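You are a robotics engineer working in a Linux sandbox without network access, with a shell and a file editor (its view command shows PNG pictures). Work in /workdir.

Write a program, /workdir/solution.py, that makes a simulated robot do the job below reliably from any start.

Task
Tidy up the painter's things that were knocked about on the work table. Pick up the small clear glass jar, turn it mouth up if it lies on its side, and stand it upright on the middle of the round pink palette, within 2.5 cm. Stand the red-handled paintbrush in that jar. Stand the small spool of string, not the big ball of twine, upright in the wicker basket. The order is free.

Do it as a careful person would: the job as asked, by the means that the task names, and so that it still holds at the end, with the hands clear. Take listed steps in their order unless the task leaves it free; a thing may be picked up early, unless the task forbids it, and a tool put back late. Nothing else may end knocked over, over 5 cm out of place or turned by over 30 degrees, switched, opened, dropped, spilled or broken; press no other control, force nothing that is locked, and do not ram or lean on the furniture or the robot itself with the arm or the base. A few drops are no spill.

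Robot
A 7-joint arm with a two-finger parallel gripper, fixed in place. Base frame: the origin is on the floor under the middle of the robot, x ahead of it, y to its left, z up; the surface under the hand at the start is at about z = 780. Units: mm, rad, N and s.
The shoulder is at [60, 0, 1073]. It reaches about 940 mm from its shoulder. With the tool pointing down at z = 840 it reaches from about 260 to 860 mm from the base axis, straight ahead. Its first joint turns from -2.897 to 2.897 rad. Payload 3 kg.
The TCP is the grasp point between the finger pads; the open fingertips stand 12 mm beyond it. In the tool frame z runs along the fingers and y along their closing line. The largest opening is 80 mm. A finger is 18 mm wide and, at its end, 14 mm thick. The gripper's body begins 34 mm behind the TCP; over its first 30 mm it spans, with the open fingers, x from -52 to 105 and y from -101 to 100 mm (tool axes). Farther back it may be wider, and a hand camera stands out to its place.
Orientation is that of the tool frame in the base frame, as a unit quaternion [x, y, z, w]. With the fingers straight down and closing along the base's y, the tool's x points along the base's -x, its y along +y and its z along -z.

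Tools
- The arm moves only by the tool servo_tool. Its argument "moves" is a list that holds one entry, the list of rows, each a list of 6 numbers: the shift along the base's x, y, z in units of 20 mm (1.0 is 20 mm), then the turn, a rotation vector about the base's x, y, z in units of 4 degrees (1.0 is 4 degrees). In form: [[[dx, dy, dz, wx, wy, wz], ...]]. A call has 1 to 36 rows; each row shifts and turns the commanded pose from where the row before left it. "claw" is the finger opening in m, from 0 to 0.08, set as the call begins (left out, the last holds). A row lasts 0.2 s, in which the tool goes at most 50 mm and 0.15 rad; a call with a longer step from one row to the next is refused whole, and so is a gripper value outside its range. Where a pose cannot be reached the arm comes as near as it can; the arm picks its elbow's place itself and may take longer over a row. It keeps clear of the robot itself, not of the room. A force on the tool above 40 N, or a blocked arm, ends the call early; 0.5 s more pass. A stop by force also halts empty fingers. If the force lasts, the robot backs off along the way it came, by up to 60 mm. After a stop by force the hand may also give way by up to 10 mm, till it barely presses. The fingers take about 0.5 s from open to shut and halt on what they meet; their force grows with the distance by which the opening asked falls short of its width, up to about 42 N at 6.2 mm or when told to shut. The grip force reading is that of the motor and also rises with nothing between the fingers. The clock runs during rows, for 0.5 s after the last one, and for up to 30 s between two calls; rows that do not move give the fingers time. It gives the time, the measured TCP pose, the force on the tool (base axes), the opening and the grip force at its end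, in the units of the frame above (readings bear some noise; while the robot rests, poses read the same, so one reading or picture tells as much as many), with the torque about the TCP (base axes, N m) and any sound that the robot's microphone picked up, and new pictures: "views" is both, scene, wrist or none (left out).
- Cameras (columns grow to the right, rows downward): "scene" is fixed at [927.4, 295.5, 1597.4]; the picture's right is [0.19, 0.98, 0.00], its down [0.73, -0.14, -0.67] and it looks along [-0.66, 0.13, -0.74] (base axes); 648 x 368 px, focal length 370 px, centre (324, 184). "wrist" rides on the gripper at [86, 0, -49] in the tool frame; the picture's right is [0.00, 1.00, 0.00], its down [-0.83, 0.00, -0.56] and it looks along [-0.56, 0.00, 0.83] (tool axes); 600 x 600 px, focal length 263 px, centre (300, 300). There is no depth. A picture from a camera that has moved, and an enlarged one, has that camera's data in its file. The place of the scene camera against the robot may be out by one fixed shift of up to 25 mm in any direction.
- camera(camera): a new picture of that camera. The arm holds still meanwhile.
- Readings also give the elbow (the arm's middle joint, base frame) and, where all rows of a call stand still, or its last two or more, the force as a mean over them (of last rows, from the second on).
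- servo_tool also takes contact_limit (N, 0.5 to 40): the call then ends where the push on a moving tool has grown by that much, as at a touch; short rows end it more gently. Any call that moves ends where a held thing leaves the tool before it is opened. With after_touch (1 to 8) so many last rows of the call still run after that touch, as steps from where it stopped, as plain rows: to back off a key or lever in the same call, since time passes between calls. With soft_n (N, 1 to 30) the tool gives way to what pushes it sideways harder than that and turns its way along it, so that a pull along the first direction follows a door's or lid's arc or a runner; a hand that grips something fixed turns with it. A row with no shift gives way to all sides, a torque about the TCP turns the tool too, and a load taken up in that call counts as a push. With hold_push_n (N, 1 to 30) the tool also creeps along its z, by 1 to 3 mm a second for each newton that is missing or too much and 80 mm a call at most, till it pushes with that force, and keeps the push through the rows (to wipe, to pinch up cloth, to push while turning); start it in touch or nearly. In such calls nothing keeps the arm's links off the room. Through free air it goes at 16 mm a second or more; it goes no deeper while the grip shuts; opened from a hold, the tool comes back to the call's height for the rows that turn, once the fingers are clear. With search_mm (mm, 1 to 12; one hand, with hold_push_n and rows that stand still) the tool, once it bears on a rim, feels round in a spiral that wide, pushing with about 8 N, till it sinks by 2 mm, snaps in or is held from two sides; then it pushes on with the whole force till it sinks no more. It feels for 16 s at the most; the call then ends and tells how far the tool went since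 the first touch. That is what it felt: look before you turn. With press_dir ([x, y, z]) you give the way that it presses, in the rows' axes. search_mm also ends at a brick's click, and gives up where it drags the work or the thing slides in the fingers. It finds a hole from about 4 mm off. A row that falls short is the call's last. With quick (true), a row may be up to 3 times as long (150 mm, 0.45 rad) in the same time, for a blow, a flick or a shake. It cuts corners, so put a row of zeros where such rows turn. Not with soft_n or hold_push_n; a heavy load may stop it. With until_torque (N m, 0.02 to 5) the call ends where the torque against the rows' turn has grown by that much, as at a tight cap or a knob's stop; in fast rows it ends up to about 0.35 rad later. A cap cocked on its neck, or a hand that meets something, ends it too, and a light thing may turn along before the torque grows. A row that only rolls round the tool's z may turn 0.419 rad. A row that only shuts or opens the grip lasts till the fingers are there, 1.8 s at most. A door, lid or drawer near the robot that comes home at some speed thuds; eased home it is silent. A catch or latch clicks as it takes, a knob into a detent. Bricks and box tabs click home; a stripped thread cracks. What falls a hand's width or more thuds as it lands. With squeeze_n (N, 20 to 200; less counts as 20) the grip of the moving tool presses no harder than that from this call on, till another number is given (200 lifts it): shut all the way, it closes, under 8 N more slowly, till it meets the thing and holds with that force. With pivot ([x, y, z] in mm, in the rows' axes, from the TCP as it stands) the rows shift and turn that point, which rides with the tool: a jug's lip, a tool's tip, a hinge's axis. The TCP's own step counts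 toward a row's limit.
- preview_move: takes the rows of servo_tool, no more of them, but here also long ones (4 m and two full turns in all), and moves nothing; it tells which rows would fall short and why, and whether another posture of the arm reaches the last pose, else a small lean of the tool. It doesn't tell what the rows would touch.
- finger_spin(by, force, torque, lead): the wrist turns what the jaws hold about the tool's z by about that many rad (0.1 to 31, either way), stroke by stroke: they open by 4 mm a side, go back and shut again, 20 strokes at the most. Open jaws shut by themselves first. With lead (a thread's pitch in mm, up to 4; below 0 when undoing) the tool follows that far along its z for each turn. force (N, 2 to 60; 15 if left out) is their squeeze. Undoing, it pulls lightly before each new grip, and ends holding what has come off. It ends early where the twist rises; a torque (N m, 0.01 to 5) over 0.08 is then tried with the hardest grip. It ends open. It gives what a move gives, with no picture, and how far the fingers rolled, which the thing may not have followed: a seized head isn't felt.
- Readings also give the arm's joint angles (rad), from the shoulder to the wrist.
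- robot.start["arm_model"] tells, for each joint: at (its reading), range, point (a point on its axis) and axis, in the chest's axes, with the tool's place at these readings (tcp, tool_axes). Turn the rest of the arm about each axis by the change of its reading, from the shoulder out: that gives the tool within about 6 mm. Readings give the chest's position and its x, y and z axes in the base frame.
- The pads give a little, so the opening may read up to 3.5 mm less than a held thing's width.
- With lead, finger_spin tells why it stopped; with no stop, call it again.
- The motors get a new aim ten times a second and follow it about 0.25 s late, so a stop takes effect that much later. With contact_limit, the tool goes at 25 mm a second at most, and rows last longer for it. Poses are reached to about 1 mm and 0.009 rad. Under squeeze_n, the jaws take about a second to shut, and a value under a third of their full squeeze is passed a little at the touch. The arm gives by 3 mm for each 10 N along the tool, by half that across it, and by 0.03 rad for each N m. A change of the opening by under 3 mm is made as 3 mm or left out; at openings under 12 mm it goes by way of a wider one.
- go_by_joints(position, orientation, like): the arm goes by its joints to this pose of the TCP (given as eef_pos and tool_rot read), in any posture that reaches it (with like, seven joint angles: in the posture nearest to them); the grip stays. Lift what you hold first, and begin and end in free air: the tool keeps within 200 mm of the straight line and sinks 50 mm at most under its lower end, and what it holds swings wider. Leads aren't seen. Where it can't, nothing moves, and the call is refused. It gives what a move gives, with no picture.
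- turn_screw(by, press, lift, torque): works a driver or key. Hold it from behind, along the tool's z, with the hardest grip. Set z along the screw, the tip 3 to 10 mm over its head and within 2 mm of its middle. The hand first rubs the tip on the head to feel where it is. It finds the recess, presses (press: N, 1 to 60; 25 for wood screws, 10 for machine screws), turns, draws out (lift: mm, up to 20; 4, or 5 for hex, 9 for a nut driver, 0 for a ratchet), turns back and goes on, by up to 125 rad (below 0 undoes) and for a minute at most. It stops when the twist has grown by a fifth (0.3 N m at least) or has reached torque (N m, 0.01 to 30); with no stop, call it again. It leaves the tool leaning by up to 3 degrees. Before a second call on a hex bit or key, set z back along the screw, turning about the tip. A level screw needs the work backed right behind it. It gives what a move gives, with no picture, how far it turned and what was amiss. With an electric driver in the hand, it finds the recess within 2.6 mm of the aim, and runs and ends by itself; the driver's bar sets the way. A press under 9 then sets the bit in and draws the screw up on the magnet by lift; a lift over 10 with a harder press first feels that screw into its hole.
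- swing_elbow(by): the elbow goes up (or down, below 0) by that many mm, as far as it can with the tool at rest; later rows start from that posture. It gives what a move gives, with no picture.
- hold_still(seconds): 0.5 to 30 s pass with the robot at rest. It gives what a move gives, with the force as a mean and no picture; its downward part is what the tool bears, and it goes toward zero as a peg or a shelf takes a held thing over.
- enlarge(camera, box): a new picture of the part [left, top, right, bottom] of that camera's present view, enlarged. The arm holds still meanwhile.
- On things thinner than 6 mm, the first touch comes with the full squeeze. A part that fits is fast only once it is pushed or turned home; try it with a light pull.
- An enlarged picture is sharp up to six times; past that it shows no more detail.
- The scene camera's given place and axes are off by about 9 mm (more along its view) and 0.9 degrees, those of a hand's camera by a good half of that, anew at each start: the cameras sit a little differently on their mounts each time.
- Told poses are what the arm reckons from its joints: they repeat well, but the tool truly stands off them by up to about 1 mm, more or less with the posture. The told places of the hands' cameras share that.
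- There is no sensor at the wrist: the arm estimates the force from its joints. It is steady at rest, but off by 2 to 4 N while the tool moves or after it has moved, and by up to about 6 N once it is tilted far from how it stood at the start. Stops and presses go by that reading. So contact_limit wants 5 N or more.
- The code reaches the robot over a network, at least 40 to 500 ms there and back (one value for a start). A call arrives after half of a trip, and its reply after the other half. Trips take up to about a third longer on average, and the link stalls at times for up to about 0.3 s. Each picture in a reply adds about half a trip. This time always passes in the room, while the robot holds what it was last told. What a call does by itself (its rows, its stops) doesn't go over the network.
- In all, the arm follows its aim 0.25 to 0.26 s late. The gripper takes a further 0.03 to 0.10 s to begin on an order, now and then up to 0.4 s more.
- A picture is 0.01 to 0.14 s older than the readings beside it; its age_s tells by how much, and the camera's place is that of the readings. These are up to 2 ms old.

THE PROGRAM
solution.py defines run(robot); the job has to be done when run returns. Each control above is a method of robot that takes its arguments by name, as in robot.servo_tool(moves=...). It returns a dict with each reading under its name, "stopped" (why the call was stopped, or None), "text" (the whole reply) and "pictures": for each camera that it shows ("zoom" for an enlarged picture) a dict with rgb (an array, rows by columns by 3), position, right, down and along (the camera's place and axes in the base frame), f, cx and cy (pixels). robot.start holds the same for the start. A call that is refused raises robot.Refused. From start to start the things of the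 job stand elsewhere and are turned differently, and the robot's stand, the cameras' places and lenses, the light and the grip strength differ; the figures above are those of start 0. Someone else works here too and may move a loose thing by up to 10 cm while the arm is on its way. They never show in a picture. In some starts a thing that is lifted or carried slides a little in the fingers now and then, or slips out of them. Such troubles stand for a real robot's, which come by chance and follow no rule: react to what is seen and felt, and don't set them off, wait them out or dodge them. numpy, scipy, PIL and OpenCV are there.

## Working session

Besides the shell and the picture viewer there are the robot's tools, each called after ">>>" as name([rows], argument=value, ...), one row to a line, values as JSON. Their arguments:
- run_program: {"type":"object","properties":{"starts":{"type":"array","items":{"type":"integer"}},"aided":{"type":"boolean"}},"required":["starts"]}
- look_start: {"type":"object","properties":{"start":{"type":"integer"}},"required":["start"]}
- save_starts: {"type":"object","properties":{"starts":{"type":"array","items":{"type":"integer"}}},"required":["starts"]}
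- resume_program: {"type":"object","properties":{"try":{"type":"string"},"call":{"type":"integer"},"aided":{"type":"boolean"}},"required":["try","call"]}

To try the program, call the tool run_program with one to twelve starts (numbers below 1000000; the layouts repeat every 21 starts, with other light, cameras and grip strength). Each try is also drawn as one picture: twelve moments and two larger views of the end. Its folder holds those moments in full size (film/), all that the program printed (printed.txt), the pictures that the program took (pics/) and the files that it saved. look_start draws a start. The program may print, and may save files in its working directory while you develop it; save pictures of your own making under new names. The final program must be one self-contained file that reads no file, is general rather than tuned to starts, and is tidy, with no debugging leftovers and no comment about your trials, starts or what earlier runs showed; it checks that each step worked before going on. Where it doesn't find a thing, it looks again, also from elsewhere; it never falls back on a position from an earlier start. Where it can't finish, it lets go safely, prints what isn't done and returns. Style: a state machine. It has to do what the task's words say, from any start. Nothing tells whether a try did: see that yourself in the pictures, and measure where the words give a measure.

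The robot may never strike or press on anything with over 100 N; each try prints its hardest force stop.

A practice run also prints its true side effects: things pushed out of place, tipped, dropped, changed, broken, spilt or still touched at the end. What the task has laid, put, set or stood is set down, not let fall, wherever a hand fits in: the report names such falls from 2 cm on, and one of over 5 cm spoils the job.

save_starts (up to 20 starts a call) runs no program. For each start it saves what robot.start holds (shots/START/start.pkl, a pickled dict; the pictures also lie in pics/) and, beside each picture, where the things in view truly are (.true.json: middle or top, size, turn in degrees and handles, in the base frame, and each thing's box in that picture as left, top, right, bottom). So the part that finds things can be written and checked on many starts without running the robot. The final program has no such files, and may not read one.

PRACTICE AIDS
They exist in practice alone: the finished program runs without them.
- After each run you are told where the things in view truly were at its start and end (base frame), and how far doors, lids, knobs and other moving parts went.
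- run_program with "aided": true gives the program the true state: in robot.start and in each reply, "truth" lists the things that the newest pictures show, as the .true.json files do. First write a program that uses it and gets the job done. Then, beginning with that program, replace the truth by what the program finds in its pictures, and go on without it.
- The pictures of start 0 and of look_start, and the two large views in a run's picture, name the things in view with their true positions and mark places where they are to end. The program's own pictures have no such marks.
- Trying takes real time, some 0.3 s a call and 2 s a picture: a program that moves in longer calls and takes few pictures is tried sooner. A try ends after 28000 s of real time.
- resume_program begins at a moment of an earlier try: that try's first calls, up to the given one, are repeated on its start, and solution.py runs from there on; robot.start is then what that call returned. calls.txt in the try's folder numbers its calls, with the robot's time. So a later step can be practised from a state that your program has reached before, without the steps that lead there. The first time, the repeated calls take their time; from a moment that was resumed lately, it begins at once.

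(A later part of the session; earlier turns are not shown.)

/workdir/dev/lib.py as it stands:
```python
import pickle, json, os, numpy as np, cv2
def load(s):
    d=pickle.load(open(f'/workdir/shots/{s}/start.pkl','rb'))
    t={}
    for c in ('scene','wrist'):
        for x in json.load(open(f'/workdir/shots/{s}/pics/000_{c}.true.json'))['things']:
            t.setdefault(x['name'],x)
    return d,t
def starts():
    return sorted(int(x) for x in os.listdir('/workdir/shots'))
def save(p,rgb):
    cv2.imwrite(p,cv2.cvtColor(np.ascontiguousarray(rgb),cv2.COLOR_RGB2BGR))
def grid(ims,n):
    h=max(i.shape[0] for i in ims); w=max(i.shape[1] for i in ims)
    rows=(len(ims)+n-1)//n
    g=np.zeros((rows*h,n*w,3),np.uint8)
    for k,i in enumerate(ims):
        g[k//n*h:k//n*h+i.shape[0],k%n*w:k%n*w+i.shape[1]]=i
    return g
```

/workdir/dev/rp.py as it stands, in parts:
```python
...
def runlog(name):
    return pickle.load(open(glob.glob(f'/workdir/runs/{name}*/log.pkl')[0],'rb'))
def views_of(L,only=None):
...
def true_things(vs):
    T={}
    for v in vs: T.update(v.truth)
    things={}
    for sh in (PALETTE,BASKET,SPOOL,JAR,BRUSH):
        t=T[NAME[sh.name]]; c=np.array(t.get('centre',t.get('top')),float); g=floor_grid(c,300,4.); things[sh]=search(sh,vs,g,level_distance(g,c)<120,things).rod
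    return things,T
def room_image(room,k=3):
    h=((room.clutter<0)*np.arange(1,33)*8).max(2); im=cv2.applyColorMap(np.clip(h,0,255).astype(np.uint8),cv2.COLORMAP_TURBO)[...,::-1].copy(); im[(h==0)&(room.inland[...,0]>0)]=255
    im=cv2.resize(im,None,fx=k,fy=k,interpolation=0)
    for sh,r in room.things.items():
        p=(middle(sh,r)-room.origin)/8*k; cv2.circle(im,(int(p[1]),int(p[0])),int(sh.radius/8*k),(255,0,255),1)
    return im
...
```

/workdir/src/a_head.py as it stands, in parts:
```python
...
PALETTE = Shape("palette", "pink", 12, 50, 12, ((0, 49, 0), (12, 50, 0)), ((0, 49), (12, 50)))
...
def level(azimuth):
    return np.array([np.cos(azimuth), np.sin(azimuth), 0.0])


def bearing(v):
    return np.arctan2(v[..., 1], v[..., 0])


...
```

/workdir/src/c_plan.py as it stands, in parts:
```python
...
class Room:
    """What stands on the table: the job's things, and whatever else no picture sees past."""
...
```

```bash
cd /workdir && grep -n "" runs/008_start6/dev.txt | sed -n '95,150p' | cut -c1-230; ls runs/008_start6 runs/008_start6/film
```

```text
95:APPROACH #89 t=160.9 brush
96:   refit brush 0.99 seen 1.0 [368. -14. 787.] [-0.34 -0.94  0.01] err [-0.5 -0.25 1.25] tilt0
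97:GRASP #91 t=169.7 brush
98:   #93 t=173.3 z=829.4 w=40.0 ff=0.1 F=[1.0, 2.5, -0.7] q=[-0.36 -0.07  0.17  2.94  1.1   0.44  0.68] 
99:   hold sc 0.98 d=2 [117.  -1.  93.] 68.0 w=40.0 at [354. -54. 829.] err [-0.29 1.02 0.67] tilt0 mine90
100:   #95 t=175.8 z=796.0 w=40.0 ff=0.0 F=[3.5, 0.8, -2.5] q=[-0.33  0.09  0.2   2.87  1.32  0.36  0.49] 
101:   #96 t=177.7 z=796.0 w=12.5 ff=34.5 F=[3.7, 0.9, -2.3] q=[-0.33  0.09  0.2   2.87  1.32  0.36  0.49] 
102:   hold sc 0.96 d=10 [114.  -1.  53.] 71.4 w=12.5 at [359. -42. 816.] err [-2.28 -3.84 -2.33] tilt1 mine93
103:CARRY #98 t=179.2 brush
104:   carry top 290
105:   hold sc 0.98 d=2 [115.  -0.  53.] 71.0 w=12.5 at [ 496.    4. 1071.] err [ 2.88 -2.81 0.05] tilt23 mine70
106:   refit jar 0.75 seen 1.0 [524.  81. 834.] [0. 0. 1.] err [0.98 0.87 0.5 ] tilt0
107:   plan cost 1.7 of 8 home=True g=[359. -42. 796.][ 70. -22.] s=[514.  90. 922.][130.  71.] hold=[114.8  -0.2  53. ]
108:SET_DOWN #101 t=183.4 brush
109:   carry top 291
110:   hold sc 0.89 d=2 [113.   0.  52.] 71.1 w=12.5 at [ 514.   89. 1027.] err [ 1.73 -1.48 5.81] tilt93 mine0
111:   #104 t=193.6 z=936.4 w=12.5 ff=33.8 F=[-0.8, 2.5, 3.6] q=[-1.05 -1.26  1.76  2.69 -0.03  0.28  1.72] 
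112:   #105 t=196.4 z=925.6 w=12.5 ff=34.1 F=[-0.9, 2.8, 4.1] q=[-1.06 -1.27  1.79  2.68 -0.02  0.27  1.74] stopped in row 11: the force on the tool changed by as much as was asked; the commanded pose now lies on the r
113:RELEASE #106 t=196.4 brush
114:   #107 t=198.5 z=925.6 w=39.5 ff=0.0 F=[-0.8, 2.8, 2.4] q=[-1.06 -1.27  1.79  2.68 -0.02  0.27  1.74] 
115:   !! glide the arm fell short
116:   !! release the arm fell short
117:RECOVER #108 t=202.4 brush
118:   #109 t=203.7 z=1025.9 w=39.5 ff=0.0 F=[-0.2, 2.2, 1.3] q=[-0.66 -0.92  1.4   2.67 -0.55  0.69  1.97] 
119:   !! glide the arm fell short
120:   !! recover the arm fell short
121:RECOVER #110 t=204.5 brush
122:   #111 t=205.8 z=1026.0 w=39.5 ff=0.2 F=[0.2, 2.5, 1.1] q=[-0.66 -0.92  1.4   2.67 -0.55  0.69  1.97] 
123:   !! glide the arm fell short
124:   !! recover the arm fell short
125:RECOVER #112 t=206.7 brush
126:   #113 t=208.0 z=1026.0 w=39.5 ff=0.0 F=[0.1, 2.7, 1.2] q=[-0.66 -0.92  1.4   2.67 -0.55  0.69  1.97] 
127:   !! glide the arm fell short
128:   !! recover the arm fell short
129:RECOVER #114 t=208.8 brush
130:   #115 t=210.1 z=1026.0 w=39.5 ff=0.0 F=[0.2, 2.6, 1.4] q=[-0.66 -0.92  1.4   2.67 -0.55  0.69  1.97] 
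131:   !! glide the arm fell short
132:   !! recover the arm fell short
133:RECOVER #116 t=211.0 brush
134:   #117 t=212.2 z=1026.0 w=39.5 ff=0.0 F=[0.3, 2.7, 1.1] q=[-0.66 -0.92  1.4   2.67 -0.55  0.69  1.97] 
135:   !! glide the arm fell short
136:   !! recover the arm fell short
137:RECOVER #118 t=213.1 brush
138:   #119 t=214.3 z=1026.0 w=39.5 ff=0.0 F=[0.2, 2.7, 1.2] q=[-0.66 -0.92  1.4   2.67 -0.55  0.69  1.97] 
139:   !! glide the arm fell short
140:   !! recover the arm fell short
141:RECOVER #120 t=215.2 brush
142:   #121 t=216.5 z=1026.0 w=39.5 ff=0.1 F=[0.4, 2.6, 1.0] q=[-0.66 -0.92  1.4   2.67 -0.55  0.69  1.97] 
143:   !! glide the arm fell short
144:   !! recover the arm fell short
145:RECOVER #122 t=217.3 brush
146:   #123 t=218.6 z=1026.0 w=39.5 ff=0.1 F=[0.3, 2.6, 1.1] q=[-0.66 -0.92  1.4   2.67 -0.55  0.69  1.97] 
147:   !! glide the arm fell short
148:   !! recover the arm fell short
149:RECOVER #124 t=219.5 brush
150:   #125 t=220.8 z=1026.0 w=39.5 ff=0.0 F=[0.3, 2.6, 1.0] q=[-0.66 -0.92  1.4   2.67 -0.55  0.69  1.97] 
runs/008_start6:
calls.txt
dev.txt
film
film.png
log.pkl
pics
printed.txt
solution.py

runs/008_start6/film:
00_0s.png
01_24s.png
02_60s.png
03_91s.png
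04_121s.png
05_156s.png
06_210s.png
07_261s.png
08_322s.png
09_397s.png
10_516s.png
11_617s.png
```

View /workdir/runs/008_start6/film/06_210s.png

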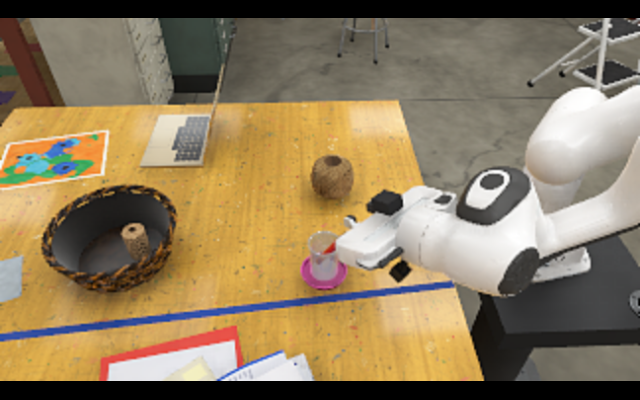

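```bash
cd /workdir && cat > dev/t3.py <<'E'
exec(open('/workdir/dev/rp.py').read())
L=runlog('008_start6')
for k in (102,108,110): print(k,L[k][0],L[k][2]['text'][:900],'\n')
print(L[0][2]['text'][:1500])
E
python3 dev/t3.py
```

```text
102 servo_tool clock: 188.4
eef_pos: [514.3, 89.4, 1026.7]
tool_rot: [0.339, 0.74, -0.244, 0.527]
contact_force: [-0.2, 2.0, 3.3]
moment: [0.08, 0.03, -0.23]
width: 12.5
finger_force: 33.8
joint angles: [-0.929, -1.042, 1.426, 2.691, -0.489, 0.4, 1.841]
elbow: [-34.0, 263.1, 1242.8]
joints allow a turn about the tool's z of: [1.222, -5.934]
chest position: [0.1, 0.1, 1073.0]
chest axes: [[1.0, 0.0, -0.0001], [0.0, 1.0, -0.0001], [0.0001, 0.0001, 1.0]] 

108 servo_tool clock: 202.4
eef_pos: [462.0, 151.8, 1026.1]
tool_rot: [0.345, 0.737, -0.241, 0.528]
contact_force: [-0.1, 2.4, 1.1]
moment: [-0.1, 0.03, -0.31]
width: 39.5
finger_force: 0.0
joint angles: [-0.661, -0.92, 1.396, 2.672, -0.546, 0.689, 1.969]
elbow: [-81.1, 213.1, 1276.0]
out of reach, approached as far as the arm can: row 13 (row 13: the arm would meet the robot's body; short by 8.0 mm and 0.0 rad)
joints allow a turn about the tool's z of: [0.0, -5.934]
chest position: [-0.0, 0.0, 1073.0]
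chest axes: [[1.0, 0.0, 0.0], [0.0, 1.0, 0.0], [0.0, 0.0, 1.0]] 

110 servo_tool clock: 204.5
eef_pos: [462.0, 152.9, 1025.9]
tool_rot: [0.346, 0.737, -0.242, 0.528]
contact_force: [0.2, 2.5, 1.0]
moment: [-0.14, 0.1, -0.23]
width: 39.5
finger_force: 0.1
joint angles: [-0.663, -0.92, 1.4, 2.67, -0.545, 0.691, 1.969]
elbow: [-80.9, 214.0, 1275.9]
out of reach, approached as far as the arm can: row 1 (row 1: the arm would meet the robot's body; short by 7.0 mm and 0.0 rad)
joints allow a turn about the tool's z of: [0.0, 0.0]
chest position: [-0.0, 0.0, 1073.0]
chest axes: [[1.0, 0.0, 0.0], [0.0, 1.0, 0.0], [0.0, 0.0, 1.0]] 

clock: 0.0
eef_pos: [491.8, -180.5, 1160.0]
tool_rot: [-0.001, 1.0, 0.0, 0.001]
contact_force: [0.0, 0.0, 0.0]
moment: [0.0, 0.0, 0.0]
width: 80.1
finger_force: 0.1
joint angles: [-0.11, -0.302, -0.255, 2.155, -0.079, 1.278, -0.332]
elbow: [40.0, -18.8, 1398.1]
chest position: [-0.0, 0.0, 1073.0]
chest axes: [[1.0, 0.0004, 0.0], [-0.0004, 1.0, 0.0], [0.0, 0.0, 1.0]]
```

```bash
cd /workdir && ls shots/6 pics | head -20; python3 - <<'E'
import pickle,cv2,numpy as np
ims=[]
for s in (6,2,12,0):
    d=pickle.load(open(f'/workdir/shots/{s}/start.pkl','rb')); ims.append(d['pictures']['scene']['rgb']); print(s,d['pictures']['scene']['position'],d['eef_pos'])
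cv2.imwrite('/tmp/a.png',np.vstack([np.hstack(ims[:2]),np.hstack(ims[2:])])[...,::-1])
E
```

```text
pics:

shots/6:
pics
start.pkl
6 [ 568.4  742.9 1589. ] [491.8, -180.5, 1160.0]
2 [1044.8   78.7 1973.5] [118.8, 534.8, 1181.6]
12 [1241.5   61.2 1618. ] [392.7, 312.5, 1129.7]
0 [ 927.4  295.5 1597.4] [109.8, 470.9, 1190.9]
```

View /tmp/a.png

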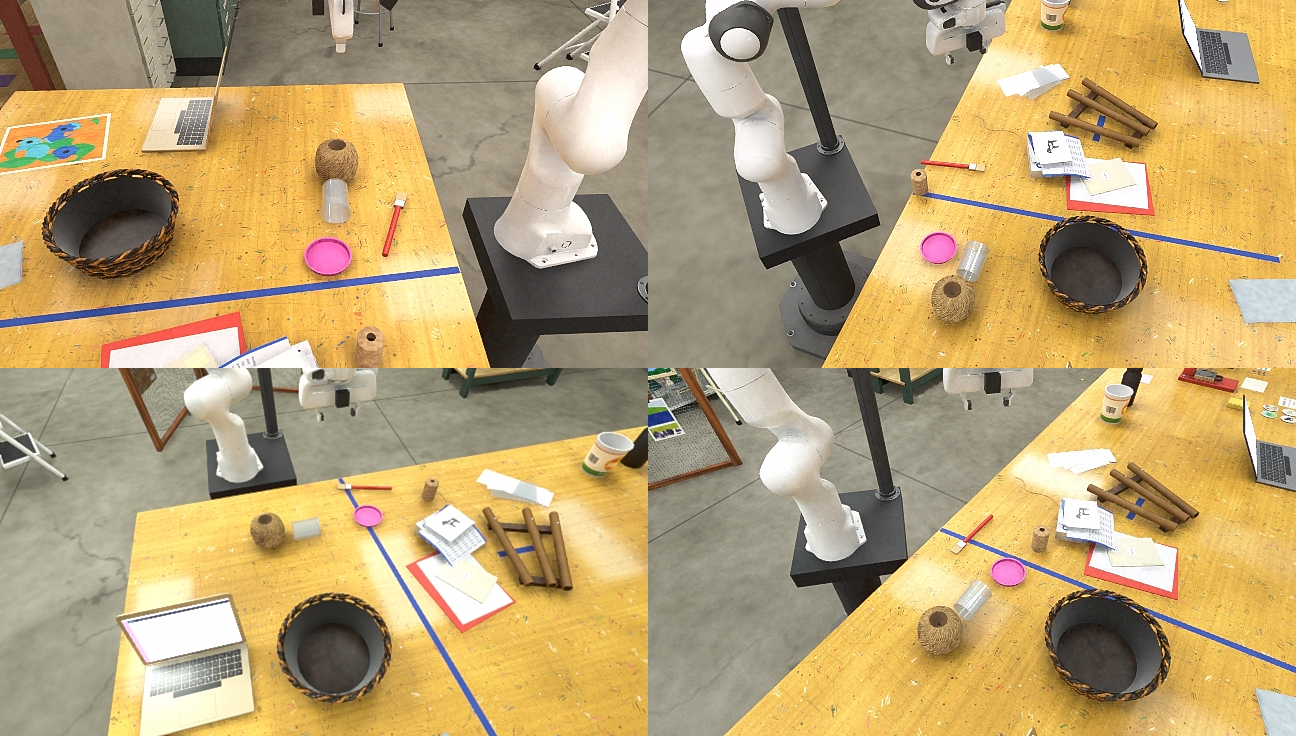

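```bash
cd /workdir && python3 - <<'E'
import pickle,cv2,numpy as np
for s,px in ((2,(829-648,150)),(12,(272,435-368)),(0,(887-648,494-368)),(6,(660,290))):
    p=pickle.load(open(f'/workdir/shots/{s}/start.pkl','rb'))['pictures']['scene']
    ray=p['f']*np.array(p['along'])+(px[0]-p['cx'])*np.array(p['right'])+(px[1]-p['cy'])*np.array(p['down'])
    for z in (740,750): print(s,(np.array(p['position'])+ray*(z-p['position'][2])/ray[2]).round())
import glob
for d in sorted(glob.glob('runs/00[678]*')):
    L=pickle.load(open(d+'/log.pkl','rb'))
    e=np.array([r['elbow'] for n,a,r in L if isinstance(r,dict) and 'elbow' in r]); q=np.array([r['joint angles'] for n,a,r in L if isinstance(r,dict) and 'elbow' in r])
    k=np.linalg.norm(e[:,:2]-(-140,180),axis=1).argmin()
    print(d,e[k],np.abs(q[:,2]).max(),e[:,2].min(), [r['text'][:140] for n,a,r in L if n=='preview_move' and isinstance(r,dict) and 'short: row' in r['text']][:2])
E
```

```text
2 [-157.  153.  740.]
2 [-147.  152.  750.]
12 [-199.  162.  740.]
12 [-183.  161.  750.]
0 [-164.  193.  740.]
0 [-151.  194.  750.]
6 [-154.  178.  740.]
6 [-146.  185.  750.]
runs/006_start11 [  63.1  141.9 1367. ] 0.791 1125.9 []
runs/006_start15 [ -29.   161.1 1343.1] 2.138 1113.8 []
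runs/006_start4 [ -64.1  208.  1292.1] 2.168 1147.0 []
runs/007_start0 [ -39.9   22.1 1383.1] 1.199 1253.0 ["would fall short: row 31, 32, 33, 34 (row 31: the arm would meet the robot's body; short by 7.0 mm and 0.052 rad; no clear posture reaches t", "would fall short: row 31, 32, 33, 34 (row 31: the arm would meet the robot's body; short by 6.0 mm and 0.052 rad; no clear posture reaches t"]
runs/007_start1 [  67.9  177.9 1347.1] 0.663 1127.1 ["would fall short: row 30, 31, 32, 33, 34 (row 30: the arm would meet the robot's body; short by 10.0 mm and 0.052 rad; another posture of th", "would fall short: row 32, 33, 34 (row 32: the arm would meet the robot's body; short by 22.0 mm and 0.0 rad; no clear posture reaches the la"]
runs/007_start2 [ -17.  192. 1326.] 2.449 1113.1 []
runs/007_start3 [-4.420e+01 -1.000e+00  1.383e+03] 0.757 1117.2 []
runs/007_start4 [ -90.    27.1 1362. ] 1.121 1147.2 []
runs/007_start5 [ -94.2   -4.1 1361. ] 0.609 1136.9 []
runs/008_start0 [ -35.    18.1 1385.1] 1.131 1142.0 []
runs/008_start10 [ -17.2   16.1 1389.9] 2.517 1115.9 []
runs/008_start12 [ -48.  105. 1363.] 2.304 1117.1 []
runs/008_start6 [ -81.1  213.1 1276. ] 1.791 1101.1 []
runs/008_start7 [ -35.8   51.2 1381. ] 0.911 1175.9 []
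runs/008_start8 [ -24.8   21.1 1388.2] 2.281 1122.8 []
```

```bash
cd /workdir && cat > dev/t3.py <<'E'
exec(open('/workdir/dev/rp.py').read())
import re
def rooms(name):
    d=glob.glob(f'/workdir/runs/{name}*')[0]; L=runlog(name); out=[]; s=0
    marks=re.findall(r'^(SURVEY|PREPARE) #(\d+)',open(d+'/dev.txt').read(),re.M)
    spans=[]
    for n,k in marks:
        if n=='SURVEY': s=int(k)
        else: spans.append([i for i in range(s,int(k)+1) if L[i][0]=='camera'])
    spans=spans[-3:]
    V=views_of(L[:spans[-1][-1]+1],[k for sp in spans for k in sp])
    for sp in spans:
        vs=[V[k] for k in sp]; things,T=true_things(vs); room=Room(vs,np.array([60,0,0])+500*level(bearing(things[PALETTE].foot-(60,0,0))),things)
        im=room_image(room,2)
        for v in vs:
            p=(v.eye-room.origin)/8*2; cv2.circle(im,(int(p[1]),int(p[0])),2,(0,0,0),-1)
        out.append(im)
    return np.hstack(out)
cv2.imwrite('/tmp/a.png',np.vstack([rooms(n) for n in sys.argv[1:]])[...,::-1])
E
time python3 dev/t3.py 008_start6 008_start12
```

```text
real	0m17.478s
user	0m20.286s
sys	0m1.844s
```

View /tmp/a.png

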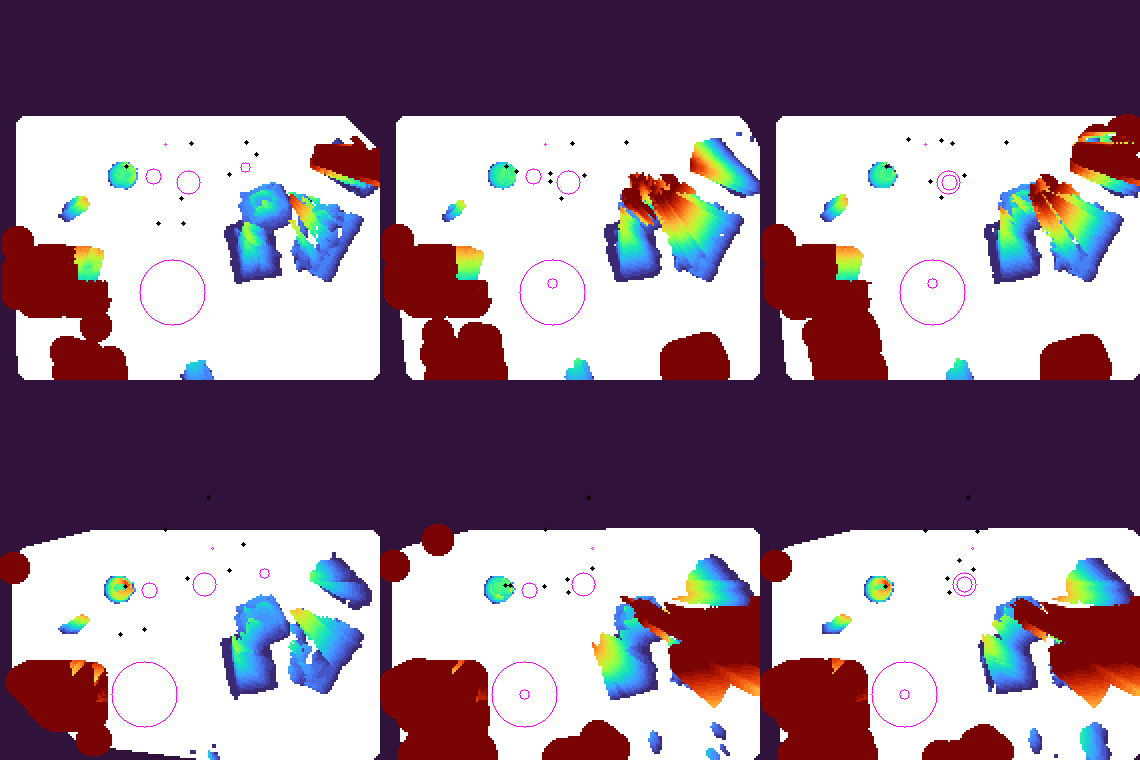

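```bash
cd /workdir && for r in 008_start0 008_start7; do echo == $r; awk '/^PREPARE.*jar/{c++} c>=1 && c<=2' runs/$r/dev.txt | grep -v "search\|refit \(pal\|bask\|spool\|brush\)" | sed 's/ q=\[[^]]*\]//; s/  */ /g' | cut -c1-190 | head -34; done; grep -h "plan cost" runs/00[678]*/dev.txt | grep "hold=\[ *-\?[0-9.]* *-\?[0-9.]* *-\?[0-9.]*\]" | head -0
```

```text
== 008_start0
PREPARE #52 t=104.9 jar
 plan cost 3.1 of 20 home=True g=[382. 397. 820.][313. -47.] s=[310. 496. 860.][303. 38.] hold=[38.8 -0. 55.7]
APPROACH #53 t=104.9 jar
 refit jar 0.68 seen 1.0 [399. 379. 814.] [-0.7 0.71 0.09] err [0.59 1.34 2.84] tilt89
GRASP #55 t=113.8 jar
 #57 t=118.0 z=844.6 w=80.0 ff=0.1 F=[-2.7, 0.8, 0.8] 
 hold sc 0.84 d=3 [40. -1. 90.] 40.5 w=80.0 at [363. 417. 845.] err [0.09 2.37 3.38] tilt89 mine87
 #59 t=121.1 z=820.2 w=80.0 ff=0.0 F=[-2.4, 1.5, 0.7] 
 #60 t=123.2 z=820.2 w=61.4 ff=42.2 F=[-2.4, 1.6, 0.7] 
 !! grasp the thing has left the fingers
RECOVER #62 t=125.2 jar
 #63 t=128.1 z=845.5 w=80.0 ff=0.0 F=[-1.6, 1.5, 1.0] 
SURVEY #64 t=129.9 jar
 refit jar 0.78 seen 3.5 [400. 377. 813.] [-0.72 0.69 0.08] err [0.84 0.37 3.32] tilt89
CHOOSE #72 t=144.2 jar
INSPECT #72 t=144.2 jar
 refit jar 0.87 seen 2.0 [400. 377. 812.] [-0.72 0.69 0.05] err [1.37 0.39 2.2 ] tilt89
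PREPARE #80 t=159.6 jar
 plan cost 3.0 of 21 home=True g=[382. 396. 818.][316. -42.] s=[312. 497. 861.][333. 45.] hold=[45.7 -0. 51.7]
APPROACH #81 t=159.6 jar
 refit jar 0.92 seen 1.0 [399. 378. 812.] [-0.72 0.69 0.05] err [0.26 1.2 2.2 ] tilt89
GRASP #83 t=168.4 jar
 #85 t=172.6 z=844.2 w=80.0 ff=0.0 F=[-1.9, 1.6, 0.9] 
 hold sc 0.85 d=2 [47. -1. 86.] 45.7 w=80.0 at [363. 413. 844.] err [0.03 1.81 3.62] tilt89 mine88
 #87 t=175.5 z=817.6 w=80.0 ff=0.1 F=[-2.6, 1.3, 1.6] 
 #88 t=177.5 z=817.7 w=61.6 ff=41.9 F=[-2.5, 1.8, 1.9] 
 hold sc 0.84 d=1 [46. -0. 52.] 44.5 w=61.6 at [380. 397. 838.] err [-0.38 2.23 1.92] tilt89 mine87
CARRY #90 t=179.1 jar
 carry top 121
 hold sc 0.75 d=2 [47. -1. 51.] 46.2 w=61.6 at [313. 497. 893.] err [2.58 0.67 0.96] tilt2 mine1
 plan cost 0.0 of 8 home=True g=[380. 396. 818.][316. -42.] s=[313. 496. 861.][333. 46.] hold=[46.7 -0.7 51.3]
SET_DOWN #93 t=184.7 jar
 carry top 113
 hold sc 0.69 d=1 [47. -1. 51.] 46.9 w=61.6 at [312. 497. 893.] err [2.28 0.14 0.92] tilt2 mine1
== 008_start7
PREPARE #70 t=128.1 jar
 plan cost 2.8 of 24 home=True g=[500. 14. 820.][269. -47.] s=[602. 83. 860.][264. 38.] hold=[38.8 -0. 55.7]
APPROACH #71 t=128.1 jar
 refit jar 0.61 seen 1.0 [498. -11. 814.] [0.01 1. 0.09] err [-1.14 2.5 2.68] tilt89
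GRASP #73 t=136.1 jar
 #75 t=139.5 z=843.8 w=79.9 ff=0.0 F=[-0.1, 0.3, 0.3] 
 hold sc 0.84 d=4 [38. -0. 91.] 35.3 w=79.9 at [499. 40. 844.] err [-1.17 3.52 4.45] tilt89 mine82
 #77 t=141.9 z=819.8 w=79.9 ff=0.0 F=[-0.3, 0.8, 0.0] 
 #78 t=143.8 z=819.9 w=61.4 ff=41.0 F=[-1.3, 1.1, -0.6] 
 !! grasp the thing has left the fingers
RECOVER #80 t=145.7 jar
 #81 t=148.1 z=847.5 w=79.9 ff=0.1 F=[0.3, 0.0, -0.9] 
 !! glide the arm fell short
 !! recover the arm fell short
RECOVER #82 t=149.7 jar
 #83 t=151.0 z=874.1 w=79.9 ff=0.0 F=[0.2, -1.5, -1.8] 
SURVEY #84 t=152.6 jar
 refit jar 0.93 seen 3.7 [494. -8. 813.] [-0. 1. 0.08] err [-0.59 2.89 2.25] tilt89
CHOOSE #92 t=164.4 jar
INSPECT #92 t=164.4 jar
 refit jar 0.92 seen 2.0 [495. -9. 813.] [-0.02 1. 0.06] err [0.19 1.89 1.53] tilt89
PREPARE #100 t=178.8 jar
 plan cost 2.8 of 24 home=True g=[495. 16. 818.][271. -49.] s=[602. 83. 860.][264. 38.] hold=[38.8 -0. 55.7]
APPROACH #101 t=178.8 jar
 refit jar 0.66 seen 1.0 [493. -9. 813.] [-0.02 1. 0.06] err [-1.98 2.23 1.54] tilt89
GRASP #103 t=186.9 jar
 #105 t=190.6 z=842.2 w=79.9 ff=0.0 F=[-0.5, 1.2, 0.5] 
 hold sc 0.85 d=3 [38. 1. 91.] 36.1 w=79.9 at [493. 43. 842.] err [-1.53 2.96 3.44] tilt89 mine85
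 #107 t=193.2 z=817.5 w=79.9 ff=0.0 F=[-0.8, 0.7, 0.0] 
 #108 t=195.1 z=817.6 w=62.3 ff=41.2 F=[-0.9, 0.5, -0.2] 
 hold sc 0.81 d=2 [40. 2. 55.] 39.8 w=62.3 at [492. 16. 838.] err [-1.06 3.11 1.71] tilt89 mine88
CARRY #110 t=196.4 jar
 carry top 122
 hold sc 0.71 d=1 [40. 2. 55.] 40.4 w=62.3 at [602. 82. 892.] err [-1.75 -0.34 2.21] tilt2 mine3
```

```bash
cd /workdir && python3 - <<'E'
import json,glob
for s in range(21):
    fs=glob.glob(f'shots/{s}/pics/*scene*.true.json')
    if not fs: continue
    d=json.load(open(fs[0])); d=d if isinstance(d,list) else d.get('things',d)
    print(s,[(t['name'][-5:],t.get('centre'),t.get('tilt')) for t in d if t['name'] in('brush jar','string spool','wash brush')])
E
```

```text
0 [('h jar', [398.0, 378.0, 811.0], 89), ('spool', [227.0, 614.0, 818.0], 0), ('brush', [137.0, 431.0, 786.0], 0)]
1 [('h jar', [434.0, 343.0, 811.0], 89), ('spool', [361.0, 560.0, 818.0], 0), ('brush', [291.0, 197.0, 786.0], 0)]
2 [('h jar', [469.0, 378.0, 811.0], 89), ('spool', [168.0, 355.0, 818.0], 0), ('brush', [127.0, 482.0, 786.0], 0)]
3 [('h jar', [549.0, -64.0, 811.0], 89), ('spool', [329.0, 474.0, 818.0], 0), ('brush', [380.0, -7.0, 786.0], 0)]
4 [('h jar', [481.0, -14.0, 811.0], 89), ('spool', [338.0, 304.0, 818.0], 0), ('brush', [423.0, 66.0, 786.0], 0)]
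5 [('h jar', [378.0, -399.0, 811.0], 89), ('spool', [595.0, 133.0, 818.0], 0), ('brush', [445.0, -300.0, 786.0], 0)]
6 [('h jar', [499.0, -64.0, 811.0], 89), ('spool', [462.0, 307.0, 818.0], 0), ('brush', [369.0, -14.0, 786.0], 0)]
7 [('h jar', [499.0, -14.0, 811.0], 89), ('spool', [365.0, 336.0, 818.0], 0), ('brush', [348.0, 209.0, 786.0], 0)]
8 [('h jar', [434.0, 414.0, 811.0], 89), ('spool', [209.0, 386.0, 818.0], 0), ('brush', [83.0, 510.0, 786.0], 0)]
10 [('h jar', [344.0, 292.0, 811.0], 89), ('spool', [125.0, 614.0, 818.0], 0), ('brush', [35.0, 537.0, 786.0], 0)]
11 [('h jar', [527.0, 313.0, 823.0], 0), ('spool', [74.0, 465.0, 818.0], 0), ('brush', [246.0, 455.0, 786.0], 0)]
12 [('h jar', [499.0, 186.0, 811.0], 89), ('spool', [433.0, 647.0, 818.0], 0), ('brush', [332.0, 442.0, 786.0], 0)]
13 [('h jar', [468.0, 374.0, 811.0], 89), ('spool', [114.0, 508.0, 818.0], 0), ('brush', [370.0, 353.0, 786.0], 0)]
14 [('h jar', [505.0, 343.0, 811.0], 89), ('spool', [56.0, 480.0, 818.0], 0), ('brush', [342.0, 216.0, 786.0], 0)]
15 [('h jar', [484.0, 213.0, 819.0], 75), ('spool', [294.0, 403.0, 818.0], 0), ('brush', [301.0, 181.0, 786.0], 0)]
16 [('h jar', [469.0, 307.0, 811.0], 89), ('spool', [6.0, 667.0, 818.0], 0), ('brush', [221.0, 374.0, 786.0], 0)]
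17 [('h jar', [434.0, 343.0, 811.0], 89), ('spool', [325.0, 585.0, 818.0], 0), ('brush', [65.0, 380.0, 786.0], 0)]
18 [('h jar', [499.0, 86.0, 811.0], 89), ('spool', [402.0, 661.0, 818.0], 0), ('brush', [281.0, 479.0, 786.0], 0)]
19 [('h jar', [374.0, 405.0, 818.0], 78), ('spool', [235.0, 626.0, 818.0], 0), ('brush', [193.0, 426.0, 786.0], 0)]
20 [('h jar', [469.0, 378.0, 811.0], 89), ('spool', [231.0, 489.0, 818.0], 0), ('brush', [371.0, 209.0, 786.0], 0)]
```

```bash
cd /workdir && python3 - <<'E'
import pickle,numpy as np
L=pickle.load(open('runs/008_start7/log.pkl','rb'))
for k in range(77,85):
    n,a,r=L[k]
    print(k,n,{x:(np.sum(v[0],0)[:3]*20).round(1) if x=='moves' else v for x,v in a.items()},r.get('eef_pos'),r.get('width'),r.get('stopped'),[l for l in r['text'].split('\n') if 'reach' in l])
L=pickle.load(open('runs/008_start6/log.pkl','rb')); print(L[105][2]['stopped']); print(L[108][2].keys())
print([r for n,a,r in L if n=='preview_move'][0])
E
```

```text
77 servo_tool {'moves': array([ -0.5, -26.5, -24.2]), 'contact_limit': 7.0} [497.2, 13.3, 819.8] 79.9 None []
78 servo_tool {'moves': array([0., 0., 0.]), 'claw': 0.0} [497.5, 13.1, 819.9] 61.4 None []
79 servo_tool {'moves': array([ 0.,  0., 20.])} [498.5, 13.6, 844.2] 47.3 None []
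80 camera {'camera': 'wrist'} None None None []
81 servo_tool {'moves': array([0., 0., 0.]), 'claw': 0.08} [498.7, 14.2, 847.5] 79.9 None []
82 servo_tool {'moves': array([ 0.6, 36.6, 34.1])} [498.2, 50.3, 874.1] 79.9 None []
83 servo_tool {'moves': array([0., 0., 0.]), 'claw': 0.08} [498.1, 50.2, 874.1] 79.9 None []
84 servo_tool {'moves': array([ 0.6, 36.6, 34.1])} [498.9, 87.2, 908.9] 79.9 None []
stopped in row 11: the force on the tool changed by as much as was asked; the commanded pose now lies on the row's line, as far along as the tool got
dict_keys(['stopped', 'text', 'clock', 'eef_pos', 'tool_rot', 'contact_force', 'moment', 'width', 'finger_force', 'joint angles', 'elbow', 'out of reach, approached as far as the arm can', "joints allow a turn about the tool's z of", 'chest position', 'chest axes', 'truth', 'pictures'])
{'stopped': None, 'text': 'every row is in reach', 'every row is in reach': '', 'truth': [{'name': 'brush jar', 'centre': [499.0, -64.0, 811.0], 'size': [64.0, 64.0, 85.0], 'yaw': 175.0, 'tilt': 89, 'foot_top_z': [770.0, 853.0]}, {'name': 'round palette', 'centre': [523.0, 79.0, 786.0], 'size': [100.0, 100.0, 12.0], 'yaw': 3.0, 'tilt': 0, 'foot_top_z': [780.0, 792.0]}, {'name': 'string spool', 'centre': [462.0, 307.0, 818.0], 'size': [46.0, 46.0, 76.0], 'yaw': 175.0, 'tilt': 0, 'foot_top_z': [780.0, 856.0]}, {'name': 'wicker basket', 'top': [965.0, 14.0, 786.0], 'size': [130.0, 130.0], 'yaw': -2.0}, {'name': 'wash brush', 'centre': [369.0, -14.0, 786.0], 'size': [200.0, 26.0, 12.0], 'yaw': -110.0, 'tilt': 0, 'foot_top_z': [780.0, 792.0]}, {'name': 'wash brush jar', 'top': [498.0, -103.0, 810.0], 'size': [41.0, 41.0], 'yaw': 175.0}, {'name': 'card set', 'centre': [599.0, 387.0, 825.0], 'size': [125.0, 100.0, 3.0], 'yaw': 112.0, 'tilt': 0, 'foot_top_z':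 [823.0, 826.0]}, {'name': 'card set', 'centre': [605.0, 383.0, 828.0], 'size': [125.0, 100.0, 3.0], 'yaw': 117.0, 'tilt': 0, 'foot_top_z': [826.0, 829.0]}, {'name': 'card set', 'centre': [595.0, 386.0, 822.0], 'size': [125.0, 100.0, 3.0], 'yaw': 120.0, 'tilt': 0, 'foot_top_z': [820.0, 823.0]}, {'name': 'card set', 'centre': [590.0, 388.0, 819.0], 'size': [125.0, 100.0, 3.0], 'yaw': 108.0, 'tilt': 0, 'foot_top_z': [817.0, 820.0]}, {'name': 'card set', 'centre': [588.0, 393.0, 816.0], 'size': [125.0, 100.0, 3.0], 'yaw': 116.0, 'tilt': 0, 'foot_top_z': [814.0, 817.0]}, {'name': 'twine offcut', 'centre': [410.0, 454.0, 782.0], 'corners': [[314.0, 483.0, 782.0], [510.0, 428.0, 782.0], [510.0, 428.0, 782.0], [314.0, 483.0, 782.0]], 'top_z': 782.0}, {'name': 'paperback book', 'centre': [593.0, 365.0, 797.0], 'size': [135.0, 100.0, 34.0], 'yaw': 110.0, 'tilt': 0, 'foot_top_z': [780.0, 814.0]}, {'name': 'class timetable', 'centre': [643.0, 382.0, 808.0], 'corners': [[542.0, 433.0, 814.0], [606.0, 276.0, 814.0], [741.0, 330.0, 791.0], [677.0, 488.0, 789.0]], 'top_z': 815.0, 'own_corners': [[741.0, 330.0, 791.0], [677.0, 488.0, 789.0], [542.0, 433.0, 814.0], [606.0, 276.0, 814.0]], 'lies_open': 1.0}, {'name': 'gift tag', 'centre': [442.0, 672.0, 786.0], 'size': [55.0, 75.0, 1.0], 'yaw': 150.0, 'tilt': 3, 'foot_top_z': [783.0, 789.0]}, {'name': 'empty envelope', 'centre': [419.0, 687.0, 785.0], 'corners': [[340.0, 682.0, 780.0], [396.0, 611.0, 780.0], [498.0, 691.0, 788.0], [443.0, 762.0, 790.0]], 'top_z': 790.0, 'own_corners': [[498.0, 691.0, 788.0], [443.0, 762.0, 790.0], [340.0, 682.0, 780.0], [396.0, 611.0, 780.0]], 'lies_open': 1.0}], 'pictures': {}}
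```

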